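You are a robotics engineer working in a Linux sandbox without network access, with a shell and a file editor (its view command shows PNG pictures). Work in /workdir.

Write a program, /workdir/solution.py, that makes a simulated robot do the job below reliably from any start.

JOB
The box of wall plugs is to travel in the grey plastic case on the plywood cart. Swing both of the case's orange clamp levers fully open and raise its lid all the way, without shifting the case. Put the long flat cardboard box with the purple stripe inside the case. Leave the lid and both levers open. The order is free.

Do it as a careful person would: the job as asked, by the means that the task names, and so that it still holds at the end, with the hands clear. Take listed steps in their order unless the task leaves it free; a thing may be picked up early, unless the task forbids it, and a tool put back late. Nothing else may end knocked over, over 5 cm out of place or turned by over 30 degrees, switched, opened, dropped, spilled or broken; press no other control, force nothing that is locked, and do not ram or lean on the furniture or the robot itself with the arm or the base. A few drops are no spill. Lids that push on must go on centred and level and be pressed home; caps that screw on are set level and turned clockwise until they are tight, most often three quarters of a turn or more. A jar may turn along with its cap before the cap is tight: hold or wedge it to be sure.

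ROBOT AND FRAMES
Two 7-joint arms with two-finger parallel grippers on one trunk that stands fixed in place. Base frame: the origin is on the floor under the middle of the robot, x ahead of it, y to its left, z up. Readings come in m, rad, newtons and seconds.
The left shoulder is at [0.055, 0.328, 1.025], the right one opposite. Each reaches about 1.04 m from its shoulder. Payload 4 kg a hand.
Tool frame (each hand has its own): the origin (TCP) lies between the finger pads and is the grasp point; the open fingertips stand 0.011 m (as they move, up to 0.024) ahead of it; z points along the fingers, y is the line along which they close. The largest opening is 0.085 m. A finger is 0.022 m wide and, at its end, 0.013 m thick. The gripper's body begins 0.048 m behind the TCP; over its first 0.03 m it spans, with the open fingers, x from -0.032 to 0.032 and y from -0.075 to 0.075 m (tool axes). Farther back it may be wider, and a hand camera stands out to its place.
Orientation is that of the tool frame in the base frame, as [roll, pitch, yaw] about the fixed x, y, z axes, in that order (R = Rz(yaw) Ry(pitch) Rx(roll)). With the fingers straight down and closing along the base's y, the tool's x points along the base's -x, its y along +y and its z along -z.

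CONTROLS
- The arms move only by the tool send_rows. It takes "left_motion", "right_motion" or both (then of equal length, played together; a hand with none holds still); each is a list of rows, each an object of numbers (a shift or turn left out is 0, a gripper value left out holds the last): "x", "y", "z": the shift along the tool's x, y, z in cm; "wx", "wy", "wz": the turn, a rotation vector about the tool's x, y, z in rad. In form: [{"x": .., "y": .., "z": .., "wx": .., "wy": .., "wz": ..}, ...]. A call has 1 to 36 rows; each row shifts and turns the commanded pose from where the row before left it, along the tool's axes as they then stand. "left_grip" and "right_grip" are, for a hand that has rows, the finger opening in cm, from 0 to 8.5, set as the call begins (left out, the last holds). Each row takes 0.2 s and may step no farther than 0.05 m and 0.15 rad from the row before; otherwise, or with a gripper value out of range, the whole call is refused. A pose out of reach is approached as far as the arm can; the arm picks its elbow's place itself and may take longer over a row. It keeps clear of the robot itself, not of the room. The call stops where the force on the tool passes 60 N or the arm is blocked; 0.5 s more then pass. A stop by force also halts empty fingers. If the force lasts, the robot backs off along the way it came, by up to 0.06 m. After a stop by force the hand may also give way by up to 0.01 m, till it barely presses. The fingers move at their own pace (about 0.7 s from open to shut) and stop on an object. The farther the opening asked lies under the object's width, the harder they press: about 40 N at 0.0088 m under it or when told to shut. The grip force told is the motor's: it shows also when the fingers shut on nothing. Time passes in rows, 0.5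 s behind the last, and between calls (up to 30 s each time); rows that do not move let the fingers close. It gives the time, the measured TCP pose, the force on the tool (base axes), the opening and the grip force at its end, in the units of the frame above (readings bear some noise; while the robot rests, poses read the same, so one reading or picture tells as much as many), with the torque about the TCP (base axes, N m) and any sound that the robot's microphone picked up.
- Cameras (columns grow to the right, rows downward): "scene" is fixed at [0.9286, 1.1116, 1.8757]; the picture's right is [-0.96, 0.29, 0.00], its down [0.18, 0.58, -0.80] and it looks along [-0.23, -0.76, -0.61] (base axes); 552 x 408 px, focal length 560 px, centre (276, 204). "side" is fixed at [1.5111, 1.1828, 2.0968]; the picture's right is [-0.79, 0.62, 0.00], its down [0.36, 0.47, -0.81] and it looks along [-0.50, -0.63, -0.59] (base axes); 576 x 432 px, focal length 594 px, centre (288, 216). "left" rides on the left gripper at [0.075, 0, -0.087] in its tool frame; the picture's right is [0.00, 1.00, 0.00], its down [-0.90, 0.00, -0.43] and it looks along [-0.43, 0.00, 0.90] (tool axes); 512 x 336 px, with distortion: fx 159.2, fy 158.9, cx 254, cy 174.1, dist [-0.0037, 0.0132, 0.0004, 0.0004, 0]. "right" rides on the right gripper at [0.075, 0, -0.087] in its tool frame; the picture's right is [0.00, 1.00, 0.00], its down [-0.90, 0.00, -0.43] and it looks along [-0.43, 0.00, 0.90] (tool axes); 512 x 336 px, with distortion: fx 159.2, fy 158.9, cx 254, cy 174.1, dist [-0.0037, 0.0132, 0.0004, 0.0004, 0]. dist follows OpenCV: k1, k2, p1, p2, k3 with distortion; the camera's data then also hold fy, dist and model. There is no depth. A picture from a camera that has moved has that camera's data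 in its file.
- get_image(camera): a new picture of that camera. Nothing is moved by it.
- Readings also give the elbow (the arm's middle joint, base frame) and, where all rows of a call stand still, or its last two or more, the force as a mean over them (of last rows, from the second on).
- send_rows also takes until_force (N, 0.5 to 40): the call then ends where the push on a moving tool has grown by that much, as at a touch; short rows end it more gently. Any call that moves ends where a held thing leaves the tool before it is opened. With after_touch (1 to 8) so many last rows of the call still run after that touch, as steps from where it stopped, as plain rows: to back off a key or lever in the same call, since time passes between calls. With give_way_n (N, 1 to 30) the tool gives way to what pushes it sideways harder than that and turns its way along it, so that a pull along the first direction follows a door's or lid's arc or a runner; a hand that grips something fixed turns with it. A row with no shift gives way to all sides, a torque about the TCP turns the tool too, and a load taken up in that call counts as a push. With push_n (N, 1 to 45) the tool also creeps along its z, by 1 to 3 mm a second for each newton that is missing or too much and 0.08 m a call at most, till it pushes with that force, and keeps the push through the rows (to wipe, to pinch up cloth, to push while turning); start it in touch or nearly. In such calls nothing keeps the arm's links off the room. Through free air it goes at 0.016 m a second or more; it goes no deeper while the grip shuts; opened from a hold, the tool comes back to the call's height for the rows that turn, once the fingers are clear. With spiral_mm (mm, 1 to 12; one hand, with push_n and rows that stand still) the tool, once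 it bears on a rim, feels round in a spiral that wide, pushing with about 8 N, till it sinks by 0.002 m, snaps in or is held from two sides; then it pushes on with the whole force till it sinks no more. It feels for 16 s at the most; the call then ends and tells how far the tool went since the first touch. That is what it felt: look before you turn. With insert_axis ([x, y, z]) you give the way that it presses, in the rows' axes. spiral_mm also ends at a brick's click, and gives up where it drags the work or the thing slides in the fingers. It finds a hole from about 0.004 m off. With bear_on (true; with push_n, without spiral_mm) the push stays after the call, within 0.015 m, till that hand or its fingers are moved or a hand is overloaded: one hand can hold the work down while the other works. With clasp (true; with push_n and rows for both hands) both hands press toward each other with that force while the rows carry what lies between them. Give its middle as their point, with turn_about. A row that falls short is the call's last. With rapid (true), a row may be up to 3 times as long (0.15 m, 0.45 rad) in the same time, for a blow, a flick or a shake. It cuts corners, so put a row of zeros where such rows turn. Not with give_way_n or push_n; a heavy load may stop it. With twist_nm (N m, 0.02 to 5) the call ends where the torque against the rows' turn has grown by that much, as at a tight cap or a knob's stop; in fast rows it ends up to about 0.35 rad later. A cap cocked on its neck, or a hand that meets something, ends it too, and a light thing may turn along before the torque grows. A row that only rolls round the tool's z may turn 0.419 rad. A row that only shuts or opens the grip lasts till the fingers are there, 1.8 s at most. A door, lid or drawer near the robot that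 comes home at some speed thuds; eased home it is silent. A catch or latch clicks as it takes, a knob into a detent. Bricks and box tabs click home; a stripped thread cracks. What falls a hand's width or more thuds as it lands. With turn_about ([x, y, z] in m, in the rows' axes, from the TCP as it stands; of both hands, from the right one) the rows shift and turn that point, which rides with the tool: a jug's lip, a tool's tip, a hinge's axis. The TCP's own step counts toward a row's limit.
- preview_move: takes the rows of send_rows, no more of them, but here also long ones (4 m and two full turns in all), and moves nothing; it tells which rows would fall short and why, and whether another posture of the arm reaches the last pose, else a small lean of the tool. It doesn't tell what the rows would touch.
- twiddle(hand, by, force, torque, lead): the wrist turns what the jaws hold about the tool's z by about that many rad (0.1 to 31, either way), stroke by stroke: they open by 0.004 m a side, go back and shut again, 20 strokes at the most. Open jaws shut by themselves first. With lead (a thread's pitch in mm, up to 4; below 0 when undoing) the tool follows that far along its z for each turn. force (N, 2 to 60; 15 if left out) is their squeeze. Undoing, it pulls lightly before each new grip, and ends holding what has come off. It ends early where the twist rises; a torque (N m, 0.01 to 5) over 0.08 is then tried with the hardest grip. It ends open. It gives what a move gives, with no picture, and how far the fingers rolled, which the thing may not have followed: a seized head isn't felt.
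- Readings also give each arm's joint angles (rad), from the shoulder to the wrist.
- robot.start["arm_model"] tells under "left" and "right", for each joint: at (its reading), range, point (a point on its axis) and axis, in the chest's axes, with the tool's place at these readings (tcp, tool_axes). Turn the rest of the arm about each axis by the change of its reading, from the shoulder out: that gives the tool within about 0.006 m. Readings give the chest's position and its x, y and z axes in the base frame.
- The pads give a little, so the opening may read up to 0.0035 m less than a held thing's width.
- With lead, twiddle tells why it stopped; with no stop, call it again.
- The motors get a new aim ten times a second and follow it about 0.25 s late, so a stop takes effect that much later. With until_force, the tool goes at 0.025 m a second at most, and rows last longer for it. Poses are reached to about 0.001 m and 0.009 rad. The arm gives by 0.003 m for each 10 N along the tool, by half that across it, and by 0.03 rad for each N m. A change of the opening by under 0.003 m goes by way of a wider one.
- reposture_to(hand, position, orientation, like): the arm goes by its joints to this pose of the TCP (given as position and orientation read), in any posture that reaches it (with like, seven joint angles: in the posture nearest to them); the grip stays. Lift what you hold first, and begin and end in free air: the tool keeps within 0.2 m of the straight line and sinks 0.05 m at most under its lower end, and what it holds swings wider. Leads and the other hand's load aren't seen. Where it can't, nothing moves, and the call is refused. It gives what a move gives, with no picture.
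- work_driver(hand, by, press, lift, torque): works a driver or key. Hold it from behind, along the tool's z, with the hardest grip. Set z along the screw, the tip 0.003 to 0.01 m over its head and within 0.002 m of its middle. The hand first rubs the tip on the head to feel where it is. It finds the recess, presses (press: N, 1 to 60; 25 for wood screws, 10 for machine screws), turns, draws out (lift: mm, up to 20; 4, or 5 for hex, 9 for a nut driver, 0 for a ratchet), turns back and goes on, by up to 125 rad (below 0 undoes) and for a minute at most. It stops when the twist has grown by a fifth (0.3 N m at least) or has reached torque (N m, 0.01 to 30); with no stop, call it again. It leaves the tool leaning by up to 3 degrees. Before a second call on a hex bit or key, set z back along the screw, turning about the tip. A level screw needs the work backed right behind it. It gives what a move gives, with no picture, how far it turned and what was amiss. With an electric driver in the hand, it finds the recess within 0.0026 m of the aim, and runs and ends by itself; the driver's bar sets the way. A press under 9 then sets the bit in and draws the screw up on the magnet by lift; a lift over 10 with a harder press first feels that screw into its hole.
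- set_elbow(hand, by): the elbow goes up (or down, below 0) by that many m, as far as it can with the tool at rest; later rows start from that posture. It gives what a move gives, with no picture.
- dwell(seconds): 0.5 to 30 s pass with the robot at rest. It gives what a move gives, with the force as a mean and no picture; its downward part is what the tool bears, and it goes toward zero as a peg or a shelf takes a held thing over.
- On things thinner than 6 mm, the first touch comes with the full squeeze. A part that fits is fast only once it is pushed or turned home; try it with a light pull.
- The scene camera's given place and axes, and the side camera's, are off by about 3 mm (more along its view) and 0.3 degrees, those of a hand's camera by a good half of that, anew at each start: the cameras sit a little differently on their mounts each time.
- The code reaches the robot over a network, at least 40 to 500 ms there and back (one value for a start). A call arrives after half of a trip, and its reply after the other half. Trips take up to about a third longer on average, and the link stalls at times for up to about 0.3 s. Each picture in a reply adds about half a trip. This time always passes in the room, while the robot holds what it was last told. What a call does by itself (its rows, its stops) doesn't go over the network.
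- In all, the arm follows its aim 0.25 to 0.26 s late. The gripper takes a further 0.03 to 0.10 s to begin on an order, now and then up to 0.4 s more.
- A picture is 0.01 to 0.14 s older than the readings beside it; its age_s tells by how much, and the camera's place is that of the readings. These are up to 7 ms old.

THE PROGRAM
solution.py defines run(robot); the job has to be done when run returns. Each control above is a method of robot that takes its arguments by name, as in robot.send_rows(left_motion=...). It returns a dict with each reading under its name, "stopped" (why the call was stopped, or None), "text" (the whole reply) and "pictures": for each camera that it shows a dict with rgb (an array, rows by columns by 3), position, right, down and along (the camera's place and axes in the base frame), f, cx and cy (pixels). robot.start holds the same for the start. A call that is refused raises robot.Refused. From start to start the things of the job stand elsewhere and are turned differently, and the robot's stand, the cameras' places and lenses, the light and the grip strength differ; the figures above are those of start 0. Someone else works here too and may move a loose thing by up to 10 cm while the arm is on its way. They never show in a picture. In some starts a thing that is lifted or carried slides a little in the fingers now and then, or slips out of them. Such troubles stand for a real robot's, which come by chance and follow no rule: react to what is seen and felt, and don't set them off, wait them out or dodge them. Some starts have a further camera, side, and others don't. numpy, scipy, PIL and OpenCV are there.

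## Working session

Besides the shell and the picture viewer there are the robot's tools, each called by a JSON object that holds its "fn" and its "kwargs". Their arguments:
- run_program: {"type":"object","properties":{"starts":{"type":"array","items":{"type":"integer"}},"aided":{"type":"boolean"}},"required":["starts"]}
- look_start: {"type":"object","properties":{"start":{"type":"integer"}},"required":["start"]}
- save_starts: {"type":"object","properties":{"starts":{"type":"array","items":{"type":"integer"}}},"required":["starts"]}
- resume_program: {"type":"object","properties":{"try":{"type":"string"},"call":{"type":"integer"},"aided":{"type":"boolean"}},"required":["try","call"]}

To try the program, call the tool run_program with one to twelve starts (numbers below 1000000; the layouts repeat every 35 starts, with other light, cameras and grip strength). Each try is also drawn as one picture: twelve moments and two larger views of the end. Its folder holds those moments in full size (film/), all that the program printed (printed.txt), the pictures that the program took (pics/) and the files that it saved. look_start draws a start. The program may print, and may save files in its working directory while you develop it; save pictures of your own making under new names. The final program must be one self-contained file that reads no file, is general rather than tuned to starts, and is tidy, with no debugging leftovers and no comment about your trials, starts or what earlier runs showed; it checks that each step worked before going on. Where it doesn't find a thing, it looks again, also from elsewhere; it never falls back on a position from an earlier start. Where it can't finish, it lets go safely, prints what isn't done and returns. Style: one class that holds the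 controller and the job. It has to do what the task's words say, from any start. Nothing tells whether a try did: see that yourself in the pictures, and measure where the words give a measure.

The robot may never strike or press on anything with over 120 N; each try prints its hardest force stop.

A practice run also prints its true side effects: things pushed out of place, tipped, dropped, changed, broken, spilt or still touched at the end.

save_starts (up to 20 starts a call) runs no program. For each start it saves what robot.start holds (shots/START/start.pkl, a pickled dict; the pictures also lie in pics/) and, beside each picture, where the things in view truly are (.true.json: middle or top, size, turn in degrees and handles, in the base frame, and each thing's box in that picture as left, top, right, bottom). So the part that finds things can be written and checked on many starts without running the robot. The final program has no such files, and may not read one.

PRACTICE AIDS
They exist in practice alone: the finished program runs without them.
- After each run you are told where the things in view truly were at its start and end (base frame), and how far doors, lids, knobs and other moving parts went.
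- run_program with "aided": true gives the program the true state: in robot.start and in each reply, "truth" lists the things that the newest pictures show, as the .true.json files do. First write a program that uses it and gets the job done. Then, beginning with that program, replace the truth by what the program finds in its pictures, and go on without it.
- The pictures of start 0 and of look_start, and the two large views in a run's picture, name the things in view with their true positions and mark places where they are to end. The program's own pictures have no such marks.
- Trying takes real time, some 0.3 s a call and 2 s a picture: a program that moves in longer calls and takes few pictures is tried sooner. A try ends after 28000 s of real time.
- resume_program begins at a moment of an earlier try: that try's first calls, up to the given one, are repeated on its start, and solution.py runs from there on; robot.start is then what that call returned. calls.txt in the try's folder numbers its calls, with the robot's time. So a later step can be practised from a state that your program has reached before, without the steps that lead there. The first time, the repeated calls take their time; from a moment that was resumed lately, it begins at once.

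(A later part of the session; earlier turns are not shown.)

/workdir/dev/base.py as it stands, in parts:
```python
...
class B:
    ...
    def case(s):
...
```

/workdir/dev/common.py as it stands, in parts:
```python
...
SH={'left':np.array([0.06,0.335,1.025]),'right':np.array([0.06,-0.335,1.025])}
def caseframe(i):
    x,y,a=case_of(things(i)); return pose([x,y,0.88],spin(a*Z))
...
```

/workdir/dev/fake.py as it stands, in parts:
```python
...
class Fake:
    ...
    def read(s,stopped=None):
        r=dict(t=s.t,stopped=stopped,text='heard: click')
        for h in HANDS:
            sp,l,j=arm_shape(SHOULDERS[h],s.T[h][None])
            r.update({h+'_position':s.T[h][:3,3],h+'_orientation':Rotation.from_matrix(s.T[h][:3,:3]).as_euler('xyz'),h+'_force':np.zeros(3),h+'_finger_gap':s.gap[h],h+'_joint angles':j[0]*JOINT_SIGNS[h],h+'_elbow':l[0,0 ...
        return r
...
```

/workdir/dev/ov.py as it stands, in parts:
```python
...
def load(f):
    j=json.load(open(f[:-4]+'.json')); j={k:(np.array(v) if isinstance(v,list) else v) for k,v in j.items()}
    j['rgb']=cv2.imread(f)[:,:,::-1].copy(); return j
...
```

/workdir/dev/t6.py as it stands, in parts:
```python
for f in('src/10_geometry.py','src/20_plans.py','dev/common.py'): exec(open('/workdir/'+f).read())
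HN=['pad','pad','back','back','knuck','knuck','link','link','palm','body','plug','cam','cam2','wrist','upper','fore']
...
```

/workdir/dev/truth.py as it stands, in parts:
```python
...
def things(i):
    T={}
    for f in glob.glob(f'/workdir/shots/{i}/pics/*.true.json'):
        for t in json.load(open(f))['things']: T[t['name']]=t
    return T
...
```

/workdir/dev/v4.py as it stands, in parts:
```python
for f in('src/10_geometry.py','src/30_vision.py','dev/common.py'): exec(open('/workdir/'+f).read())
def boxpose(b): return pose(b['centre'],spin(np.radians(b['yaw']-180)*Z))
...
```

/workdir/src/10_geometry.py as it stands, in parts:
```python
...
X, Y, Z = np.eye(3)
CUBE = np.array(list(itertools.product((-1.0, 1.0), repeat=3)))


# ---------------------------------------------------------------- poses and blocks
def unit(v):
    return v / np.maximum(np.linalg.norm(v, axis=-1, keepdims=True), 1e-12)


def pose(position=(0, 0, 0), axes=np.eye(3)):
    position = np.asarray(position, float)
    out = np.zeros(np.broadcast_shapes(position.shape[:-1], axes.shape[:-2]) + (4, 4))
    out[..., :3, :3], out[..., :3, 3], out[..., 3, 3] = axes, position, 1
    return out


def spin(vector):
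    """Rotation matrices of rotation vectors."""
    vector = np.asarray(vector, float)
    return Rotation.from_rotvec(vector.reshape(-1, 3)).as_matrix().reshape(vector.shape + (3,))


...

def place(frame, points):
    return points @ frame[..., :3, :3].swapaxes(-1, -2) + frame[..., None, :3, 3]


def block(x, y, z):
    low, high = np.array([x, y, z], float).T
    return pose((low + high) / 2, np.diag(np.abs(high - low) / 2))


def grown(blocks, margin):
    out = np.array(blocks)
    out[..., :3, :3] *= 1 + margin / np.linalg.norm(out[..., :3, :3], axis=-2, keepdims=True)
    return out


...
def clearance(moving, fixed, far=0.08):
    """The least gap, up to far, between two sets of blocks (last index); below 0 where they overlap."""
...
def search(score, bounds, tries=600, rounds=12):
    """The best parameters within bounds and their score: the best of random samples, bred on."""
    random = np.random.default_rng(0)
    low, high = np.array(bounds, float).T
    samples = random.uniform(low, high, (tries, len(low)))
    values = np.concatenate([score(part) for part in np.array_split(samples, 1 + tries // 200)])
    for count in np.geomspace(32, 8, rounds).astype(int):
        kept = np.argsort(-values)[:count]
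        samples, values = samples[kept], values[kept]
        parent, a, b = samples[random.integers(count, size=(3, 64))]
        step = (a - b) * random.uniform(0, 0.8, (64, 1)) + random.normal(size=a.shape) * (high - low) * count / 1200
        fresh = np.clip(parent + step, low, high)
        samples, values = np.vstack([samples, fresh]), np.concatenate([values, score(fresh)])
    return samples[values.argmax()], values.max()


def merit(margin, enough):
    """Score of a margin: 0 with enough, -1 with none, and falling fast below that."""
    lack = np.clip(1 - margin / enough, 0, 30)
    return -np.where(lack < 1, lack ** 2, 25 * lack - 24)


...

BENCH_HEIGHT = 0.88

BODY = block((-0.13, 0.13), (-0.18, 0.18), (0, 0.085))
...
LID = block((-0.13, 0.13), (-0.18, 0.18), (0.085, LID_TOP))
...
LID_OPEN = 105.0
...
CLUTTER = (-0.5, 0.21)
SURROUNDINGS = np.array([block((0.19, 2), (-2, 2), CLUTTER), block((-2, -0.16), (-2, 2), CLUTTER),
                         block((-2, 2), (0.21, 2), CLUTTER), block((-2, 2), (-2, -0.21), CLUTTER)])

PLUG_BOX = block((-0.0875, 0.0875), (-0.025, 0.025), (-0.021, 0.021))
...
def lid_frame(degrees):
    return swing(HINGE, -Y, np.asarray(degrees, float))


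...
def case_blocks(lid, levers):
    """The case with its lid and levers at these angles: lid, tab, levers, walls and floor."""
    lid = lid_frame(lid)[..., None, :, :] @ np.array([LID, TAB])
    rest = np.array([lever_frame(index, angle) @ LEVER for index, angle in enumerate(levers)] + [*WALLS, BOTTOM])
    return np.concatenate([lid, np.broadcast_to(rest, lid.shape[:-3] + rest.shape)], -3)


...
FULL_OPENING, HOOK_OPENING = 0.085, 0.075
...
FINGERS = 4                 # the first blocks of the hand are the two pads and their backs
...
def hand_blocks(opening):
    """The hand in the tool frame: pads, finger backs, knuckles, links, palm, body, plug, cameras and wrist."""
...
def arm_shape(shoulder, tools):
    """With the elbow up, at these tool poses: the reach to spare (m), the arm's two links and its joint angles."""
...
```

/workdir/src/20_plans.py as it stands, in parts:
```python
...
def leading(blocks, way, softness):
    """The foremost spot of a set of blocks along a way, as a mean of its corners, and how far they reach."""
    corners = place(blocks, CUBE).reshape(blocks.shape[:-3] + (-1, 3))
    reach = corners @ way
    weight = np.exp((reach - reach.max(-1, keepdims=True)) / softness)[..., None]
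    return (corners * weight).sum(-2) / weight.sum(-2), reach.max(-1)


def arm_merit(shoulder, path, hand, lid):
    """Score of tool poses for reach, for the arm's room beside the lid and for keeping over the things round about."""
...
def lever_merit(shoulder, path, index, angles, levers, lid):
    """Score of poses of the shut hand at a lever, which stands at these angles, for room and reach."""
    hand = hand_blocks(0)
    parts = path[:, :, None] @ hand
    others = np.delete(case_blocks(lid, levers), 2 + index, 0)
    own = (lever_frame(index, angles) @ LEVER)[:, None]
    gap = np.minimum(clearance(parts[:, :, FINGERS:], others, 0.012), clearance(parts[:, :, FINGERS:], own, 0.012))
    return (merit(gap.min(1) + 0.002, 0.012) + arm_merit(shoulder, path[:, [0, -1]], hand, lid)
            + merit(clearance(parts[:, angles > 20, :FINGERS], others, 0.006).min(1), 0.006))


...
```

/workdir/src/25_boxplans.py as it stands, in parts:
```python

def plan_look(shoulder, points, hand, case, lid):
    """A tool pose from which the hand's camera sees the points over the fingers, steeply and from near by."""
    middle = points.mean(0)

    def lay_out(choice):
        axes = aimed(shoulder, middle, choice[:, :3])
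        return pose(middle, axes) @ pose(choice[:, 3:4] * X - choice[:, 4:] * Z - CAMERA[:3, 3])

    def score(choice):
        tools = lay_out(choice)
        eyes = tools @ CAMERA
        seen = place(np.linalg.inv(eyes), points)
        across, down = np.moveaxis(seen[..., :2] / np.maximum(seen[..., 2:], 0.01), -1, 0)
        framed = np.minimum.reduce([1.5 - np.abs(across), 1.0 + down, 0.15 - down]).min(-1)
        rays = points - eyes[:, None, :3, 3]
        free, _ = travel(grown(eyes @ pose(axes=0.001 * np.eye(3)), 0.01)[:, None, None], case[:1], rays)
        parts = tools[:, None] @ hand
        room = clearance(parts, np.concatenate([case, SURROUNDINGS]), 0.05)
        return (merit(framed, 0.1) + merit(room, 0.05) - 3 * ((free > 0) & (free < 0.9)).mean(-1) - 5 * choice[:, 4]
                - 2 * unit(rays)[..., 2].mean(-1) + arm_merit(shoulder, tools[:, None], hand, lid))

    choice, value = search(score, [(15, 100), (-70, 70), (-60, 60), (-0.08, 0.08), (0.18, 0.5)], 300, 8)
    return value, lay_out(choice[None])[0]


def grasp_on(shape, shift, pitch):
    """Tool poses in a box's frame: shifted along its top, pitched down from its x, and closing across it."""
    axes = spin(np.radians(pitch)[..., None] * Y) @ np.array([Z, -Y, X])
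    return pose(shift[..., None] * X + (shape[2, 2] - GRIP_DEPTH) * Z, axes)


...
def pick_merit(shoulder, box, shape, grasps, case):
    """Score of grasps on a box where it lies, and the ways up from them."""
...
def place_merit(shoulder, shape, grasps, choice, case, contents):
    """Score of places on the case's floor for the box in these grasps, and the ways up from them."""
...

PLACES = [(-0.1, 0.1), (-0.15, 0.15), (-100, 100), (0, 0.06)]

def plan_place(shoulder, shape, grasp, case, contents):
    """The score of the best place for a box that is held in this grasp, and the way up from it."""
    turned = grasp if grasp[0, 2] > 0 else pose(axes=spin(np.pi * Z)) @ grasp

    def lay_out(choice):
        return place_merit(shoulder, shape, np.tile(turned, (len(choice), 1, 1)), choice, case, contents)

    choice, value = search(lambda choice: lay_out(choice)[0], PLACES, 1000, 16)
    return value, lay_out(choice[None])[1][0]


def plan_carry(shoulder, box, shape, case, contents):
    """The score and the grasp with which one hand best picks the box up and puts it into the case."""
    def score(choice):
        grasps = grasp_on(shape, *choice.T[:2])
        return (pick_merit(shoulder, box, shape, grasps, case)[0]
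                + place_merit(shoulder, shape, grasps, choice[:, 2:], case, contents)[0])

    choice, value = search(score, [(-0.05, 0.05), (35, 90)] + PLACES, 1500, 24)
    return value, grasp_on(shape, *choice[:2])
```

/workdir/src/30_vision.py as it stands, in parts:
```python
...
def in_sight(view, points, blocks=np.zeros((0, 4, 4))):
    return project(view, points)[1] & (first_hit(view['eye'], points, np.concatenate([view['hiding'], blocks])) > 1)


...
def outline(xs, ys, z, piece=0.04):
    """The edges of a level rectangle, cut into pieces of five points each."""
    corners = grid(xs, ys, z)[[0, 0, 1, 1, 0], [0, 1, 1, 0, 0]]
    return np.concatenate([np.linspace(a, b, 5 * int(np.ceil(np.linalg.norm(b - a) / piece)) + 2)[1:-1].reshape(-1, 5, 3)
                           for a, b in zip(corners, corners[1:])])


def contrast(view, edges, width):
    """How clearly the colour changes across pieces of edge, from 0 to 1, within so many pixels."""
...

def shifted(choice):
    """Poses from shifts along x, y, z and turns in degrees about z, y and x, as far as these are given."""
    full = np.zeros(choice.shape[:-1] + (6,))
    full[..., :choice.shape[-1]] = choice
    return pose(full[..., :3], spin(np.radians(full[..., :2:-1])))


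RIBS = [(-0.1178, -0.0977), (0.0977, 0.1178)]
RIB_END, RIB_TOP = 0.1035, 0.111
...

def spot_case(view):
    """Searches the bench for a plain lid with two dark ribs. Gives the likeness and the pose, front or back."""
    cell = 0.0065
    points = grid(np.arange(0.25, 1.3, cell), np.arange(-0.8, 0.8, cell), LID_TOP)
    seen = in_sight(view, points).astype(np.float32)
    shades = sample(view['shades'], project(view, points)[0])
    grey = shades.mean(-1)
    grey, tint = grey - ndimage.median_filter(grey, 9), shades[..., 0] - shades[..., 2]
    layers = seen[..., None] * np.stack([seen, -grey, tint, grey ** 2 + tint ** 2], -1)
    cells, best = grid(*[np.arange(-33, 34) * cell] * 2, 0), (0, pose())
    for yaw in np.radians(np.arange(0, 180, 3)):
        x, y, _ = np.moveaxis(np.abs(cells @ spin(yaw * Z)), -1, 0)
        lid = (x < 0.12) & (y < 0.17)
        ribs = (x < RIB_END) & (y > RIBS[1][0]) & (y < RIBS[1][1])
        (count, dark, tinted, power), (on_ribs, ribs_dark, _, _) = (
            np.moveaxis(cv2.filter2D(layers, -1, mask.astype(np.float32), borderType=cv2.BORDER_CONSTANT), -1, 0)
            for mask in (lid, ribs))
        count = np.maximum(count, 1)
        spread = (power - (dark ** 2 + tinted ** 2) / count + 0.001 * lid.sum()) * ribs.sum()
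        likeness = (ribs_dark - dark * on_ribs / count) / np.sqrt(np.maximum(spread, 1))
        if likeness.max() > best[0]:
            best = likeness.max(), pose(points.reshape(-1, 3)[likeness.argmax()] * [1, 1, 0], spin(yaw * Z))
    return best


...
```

View /tmp/m.png

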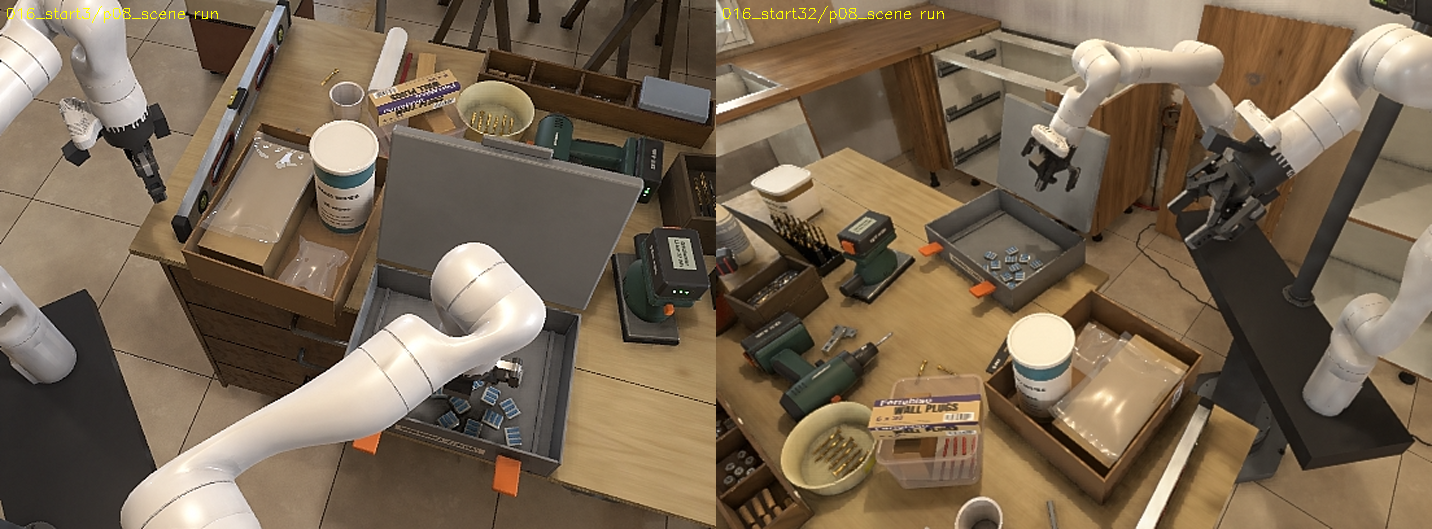

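```bash
cd /workdir && python - <<'E'
import re
s=open('src/10_geometry.py').read()
s=s.replace("""CUBE = np.array(list(itertools.product((-1.0, 1.0), repeat=3)))
""","""CUBE = np.array(list(itertools.product((-1.0, 1.0), repeat=3)))
RANDOM = np.random.default_rng(0)
""")
s=s.replace("    random = np.random.default_rng(0)\n","").replace("random.uniform","RANDOM.uniform").replace("random.integers","RANDOM.integers").replace("random.normal","RANDOM.normal")
s=s.replace("BENCH_HEIGHT = 0.88\n","BENCH = pose(0.88 * Z)\nHALF_TURN = pose(axes=spin(np.pi * Z))\n")
s=s.replace("""SURROUNDINGS = np.array([block((0.19, 2), (-2, 2), CLUTTER), block((-2, -0.16), (-2, 2), CLUTTER),
                         block((-2, 2), (0.21, 2), CLUTTER), block((-2, 2), (-2, -0.21), CLUTTER)])""",
"""SURROUNDINGS = np.array([block((0.19, 3), (-3, 3), CLUTTER), block((-3, -0.16), (-3, 3), CLUTTER),
                         block((-3, 3), (0.21, 3), CLUTTER), block((-3, 3), (-3, -0.21), CLUTTER)])""")
s=s.replace('''def place(frame, points):''','''def shifted(choice):
    """Poses from shifts along x, y, z and turns in degrees about z, y and x, as far as these are given."""
    full = np.zeros(choice.shape[:-1] + (6,))
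    full[..., :choice.shape[-1]] = choice
    return pose(full[..., :3], spin(np.radians(full[..., :2:-1])))


def place(frame, points):''')
open('src/10_geometry.py','w').write(s)

s=open('src/20_plans.py').read()
s=s.replace("""    return (merit(gap.min(1) + 0.002, 0.012) + arm_merit(shoulder, path[:, [0, -1]], hand, lid)
""","""    overhang = leading(parts[:, -1, :2 * FINGERS], X, 1)[1] - 0.195
    return (merit(gap.min(1) + 0.002, 0.012) + arm_merit(shoulder, path[:, [0, -1]], hand, lid) - 40 * overhang
""")
open('src/20_plans.py','w').write(s)

s=open('src/30_vision.py').read()
a=s.index('def shifted'); b=s.index('RIBS = ')
s=s[:a]+s[b:]
s=s.replace("""

def spot_case(view):""","""RIM_EDGES = outline((-0.13, 0.13), (-0.18, 0.18), 0.085)


def spot_case(view):""")
s+='''

def settle(motions, eyes):
    """The level motion that explains those which one camera saw from several poses, sitting a little off its mount."""
    system = np.vstack([np.hstack([np.eye(3)[:, :2], eye[:3, :3]]) for eye in eyes] + [0.3 * np.eye(5)[2:]])
    x, y = np.linalg.lstsq(system, np.r_[motions[:, :3, 3].ravel(), 0, 0, 0], rcond=None)[0][:2]
    return pose((x, y, 0), spin(np.arcsin(motions[:, 1, 0]).mean() * Z))


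def lid_angle(view):
    """The angle at which the outline of a lid that stands open best lies on the picture's edges; None if none does."""
    angles, matches = np.arange(76, 109), []
    edges = np.concatenate([RIM_EDGES, outline((-0.1278, 0.1278), (-0.1785, 0.1785), 0.1074)])
    for lid in lid_frame(angles):
        moved = place(lid, edges[edges[:, 2, 0] > 0])
        seen = in_sight(view, moved, grown(lid @ LID, -0.004)[None]).all(-1)
        matches.append((contrast(view, moved, 1.0) * seen).sum() / (seen.sum() + 3))
    return angles[np.argmax(matches)] if max(matches) > 0.3 else None
'''
open('src/30_vision.py','w').write(s)

s=open('src/25_boxplans.py').read()
s=s.replace("def plan_look(shoulder, points, hand, case, lid):","def plan_look(shoulder, points, hand, case, lid, rolls):").replace("(-70, 70), (-60, 60), (-0.08, 0.08)","(-70, 70), rolls, (-0.08, 0.08)")
s=s.replace("pose(axes=spin(np.pi * Z)) @ grasp","HALF_TURN @ grasp")
a=s.index('def plan_carry')
s=s[:a]+'''def plan_grasp(shoulder, shape, case, contents, merit_of):
    """The score and the grasp that is best both for putting the box into the case and by a further measure."""
    def score(choice):
        grasps = grasp_on(shape, *choice.T[:2])
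        return merit_of(grasps) + place_merit(shoulder, shape, grasps, choice[:, 2:], case, contents)[0]

    choice, value = search(score, GRASPS + PLACES, 1500, 24)
    return value, grasp_on(shape, *choice[:2])


def sharing_merit(grasps, other):
    """Score of grasps for their room beside another hand's grasp on the same box."""
    hand = hand_blocks(FULL_OPENING)
    return merit(clearance(grasps[:, None] @ hand, other @ hand) - 0.02, 0.03)


def plan_offer(shoulder, box, shape, case):
    """The score and the grasp with which a hand best picks the box up so as to leave its far end to the other."""
    taken = HALF_TURN @ grasp_on(shape, np.array(-0.048), np.array(58.0))

    def score(choice):
        grasps = grasp_on(shape, *choice.T)
        return pick_merit(shoulder, box, shape, grasps, case)[0] + sharing_merit(grasps, taken)

    choice, value = search(score, GRASPS, 200, 6)
    return value, grasp_on(shape, *choice)


def plan_meeting(shoulders, grasps, shape, case):
    """The score and the box's pose where two hands best hold it together: low and near the case."""
    hand = hand_blocks(FULL_OPENING)
    across = unit(shoulders[1] - shoulders[0]) * np.sign(grasps[0][0, 2])
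    facing = pose(axes=spin(np.arctan2(across[1], across[0]) * Z))

    def lay_out(choice):
        return pose(choice[:, :3]) @ facing @ shifted(choice * [0, 0, 0, 1, 1, 1])

    def score(choice):
        boxes = lay_out(choice)
        value, arms = -3 * np.linalg.norm(choice[:, :3], axis=-1), []
        for shoulder, grasp in zip(shoulders, grasps):
            path = boxes[:, None] @ grasp @ pose(np.outer([0, -APPROACH], Z))
            parts = np.concatenate([path[:, 0, None] @ hand, (boxes @ shape)[:, None]], 1)
            room = clearance(parts, np.concatenate([case, SURROUNDINGS]), 0.05)
            value += arm_merit(shoulder, path, hand, LID_OPEN) + merit(room, 0.05)
            arms.append(arm_shape(shoulder, path)[1][:, 0])
        return value + merit(clearance(*arms) - 0.03, 0.05)

    choice, value = search(score, [(-0.4, 0.4), (-0.4, 0.4), (0.25, 0.55), (-60, 60), (-25, 25), (-45, 45)], 1000, 16)
    return value, lay_out(choice[None])[0]
'''
s=s.replace("PLACES = [","GRASPS = [(-0.052, 0.052), (35, 90)]\nAPPROACH = 0.09\nPLACES = [")
open('src/25_boxplans.py','w').write(s)
E
cat > dev/plan4.py <<'E'
for f in('src/10_geometry.py','src/20_plans.py','src/25_boxplans.py','dev/common.py'): exec(open('/workdir/'+f).read())
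CONT=np.load('/workdir/dev/contents.npy'); CASE=case_blocks(105,[80,80])
def boxof(i,C):
    b=things(i)['wall plug box']; return np.linalg.inv(C)@pose(b['centre'],spin(np.radians(b['yaw']-180)*Z))
def sp(g): return '(%d,%d)'%(1000*g[0,3],np.degrees(np.arccos(abs(g[0,2]))))
def one(i):
    C=caseframe(i); S={h:place(np.linalg.inv(C),SH[h][None])[0] for h in SH}; t=time.time(); box=boxof(i,C)
    v,g=plan_grasp(S['left'],PLUG_BOX,CASE,CONT,lambda g:pick_merit(S['left'],box,PLUG_BOX,g,CASE)[0])
    out='%2d %4d direct %.1f %s'%(i,round(np.degrees(np.arctan2(C[1,0],C[0,0]))),v,sp(g))
    v1,g1=plan_offer(S['left'],box,PLUG_BOX,CASE)
    v2,g2=plan_grasp(S['right'],PLUG_BOX,CASE,CONT,lambda g:sharing_merit(g,HALF_TURN@g1)); g2=HALF_TURN@g2
    v3,B=plan_meeting(np.array([S['left'],S['right']]),[g1,g2],PLUG_BOX,CASE); W=C@B
    return out+' | offer %.1f %s take %.1f %s gap %d meet %.1f case %s base %s ypr %s %.1fs'%(v1,sp(g1),v2,sp(g2),1000*clearance(g1@hand_blocks(.085),g2@hand_blocks(.085)),v3,np.round(B[:3,3],2),np.round(W[:3,3],2),np.round(Rotation.from_matrix(W[:3,:3]).as_euler('ZYX',degrees=True)),time.time()-t)
if __name__=='__main__':
    from multiprocessing import Pool
    for r in Pool().map(one,[int(a) for a in sys.argv[1:]] or range(35)): print(r)
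E
export OMP_NUM_THREADS=1 OPENBLAS_NUM_THREADS=1; time timeout 500 python dev/plan4.py 2 13 22 25 23 31 27 32 5 16 0 11 3 21
```

```text
 2  -41 direct -10.5 (20,50) | offer -1.4 (-48,45) take -0.5 (52,64) gap 35 meet -1.4 case [ 0.01 -0.1   0.34] base [ 0.69 -0.15  1.22] ypr [-95.  -3.  30.] 5.1s
13  -51 direct -5.8 (15,49) | offer -1.4 (-48,45) take -0.5 (51,64) gap 34 meet -1.4 case [ 0.05 -0.23  0.29] base [ 0.58 -0.27  1.17] ypr [-73.   1.  27.] 6.1s
22  -43 direct -5.9 (32,50) | offer -1.4 (-49,45) take -0.5 (52,63) gap 35 meet -1.4 case [ 0.02 -0.11  0.34] base [ 0.73 -0.1   1.22] ypr [-94.  -3.  33.] 5.5s
25  -44 direct -15.2 (24,39) | offer -1.4 (-48,45) take -0.5 (52,63) gap 35 meet -1.7 case [-0.35 -0.05  0.31] base [0.51 0.09 1.19] ypr [-109.   12.   23.] 6.0s
23 -134 direct -6.6 (0,42) | offer -1.4 (-47,45) take -0.3 (52,63) gap 35 meet -1.3 case [ 0.01 -0.12  0.29] base [ 0.77 -0.17  1.17] ypr [-78.   5.  39.] 5.3s
31 -136 direct -4.2 (-26,48) | offer -1.4 (-48,45) take -0.4 (52,63) gap 36 meet -1.2 case [ 0.04 -0.07  0.27] base [ 0.77 -0.19  1.15] ypr [-85.   0.  37.] 5.8s
27   41 direct -4.1 (-14,46) | offer -1.4 (-48,45) take -5.2 (44,44) gap 45 meet -1.3 case [0.04 0.1  0.28] base [ 0.74 -0.12  1.16] ypr [-95.  -8.  25.] 6.3s
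32   38 direct -2.8 (-31,49) | offer -1.4 (-48,45) take -3.0 (52,61) gap 39 meet -1.2 case [0.05 0.08 0.27] base [ 0.78 -0.06  1.15] ypr [-85.   3.  32.] 5.7s
 5   43 direct -1.8 (-1,50) | offer -1.4 (-48,45) take -2.7 (51,66) gap 31 meet -1.1 case [0.06 0.01 0.26] base [ 0.76 -0.12  1.14] ypr [-83.   5.  28.] 5.2s
16   49 direct -2.2 (-31,51) | offer -1.4 (-47,44) take -2.1 (52,67) gap 30 meet -1.1 case [0.09 0.05 0.25] base [ 0.76 -0.08  1.13] ypr [-73.  10.  34.] 5.7s
 0  136 direct -1.2 (-15,53) | offer -1.4 (-48,45) take -0.7 (40,52) gap 40 meet -1.1 case [0.02 0.01 0.25] base [ 0.78 -0.06  1.13] ypr [-93.  -5.  28.] 5.0s
11  138 direct -2.8 (-30,51) | offer -1.4 (-48,45) take -1.4 (52,50) gap 50 meet -1.2 case [0.05 0.04 0.26] base [ 0.79 -0.04  1.14] ypr [-83.   9.  32.] 5.3s
 3 -135 direct -1.2 (-19,56) | offer -1.4 (-47,45) take -0.5 (52,63) gap 36 meet -1.0 case [ 0.01 -0.02  0.25] base [ 0.68 -0.1   1.13] ypr [-83.  10.  16.] 5.2s
21 -136 direct -2.1 (-21,53) | offer -1.4 (-47,44) take -0.3 (52,63) gap 36 meet -1.1 case [ 0.01 -0.04  0.25] base [ 0.75 -0.12  1.13] ypr [-89.   0.  27.] 5.9s
real	0m45.256s
user	1m15.805s
sys	0m2.035s
```

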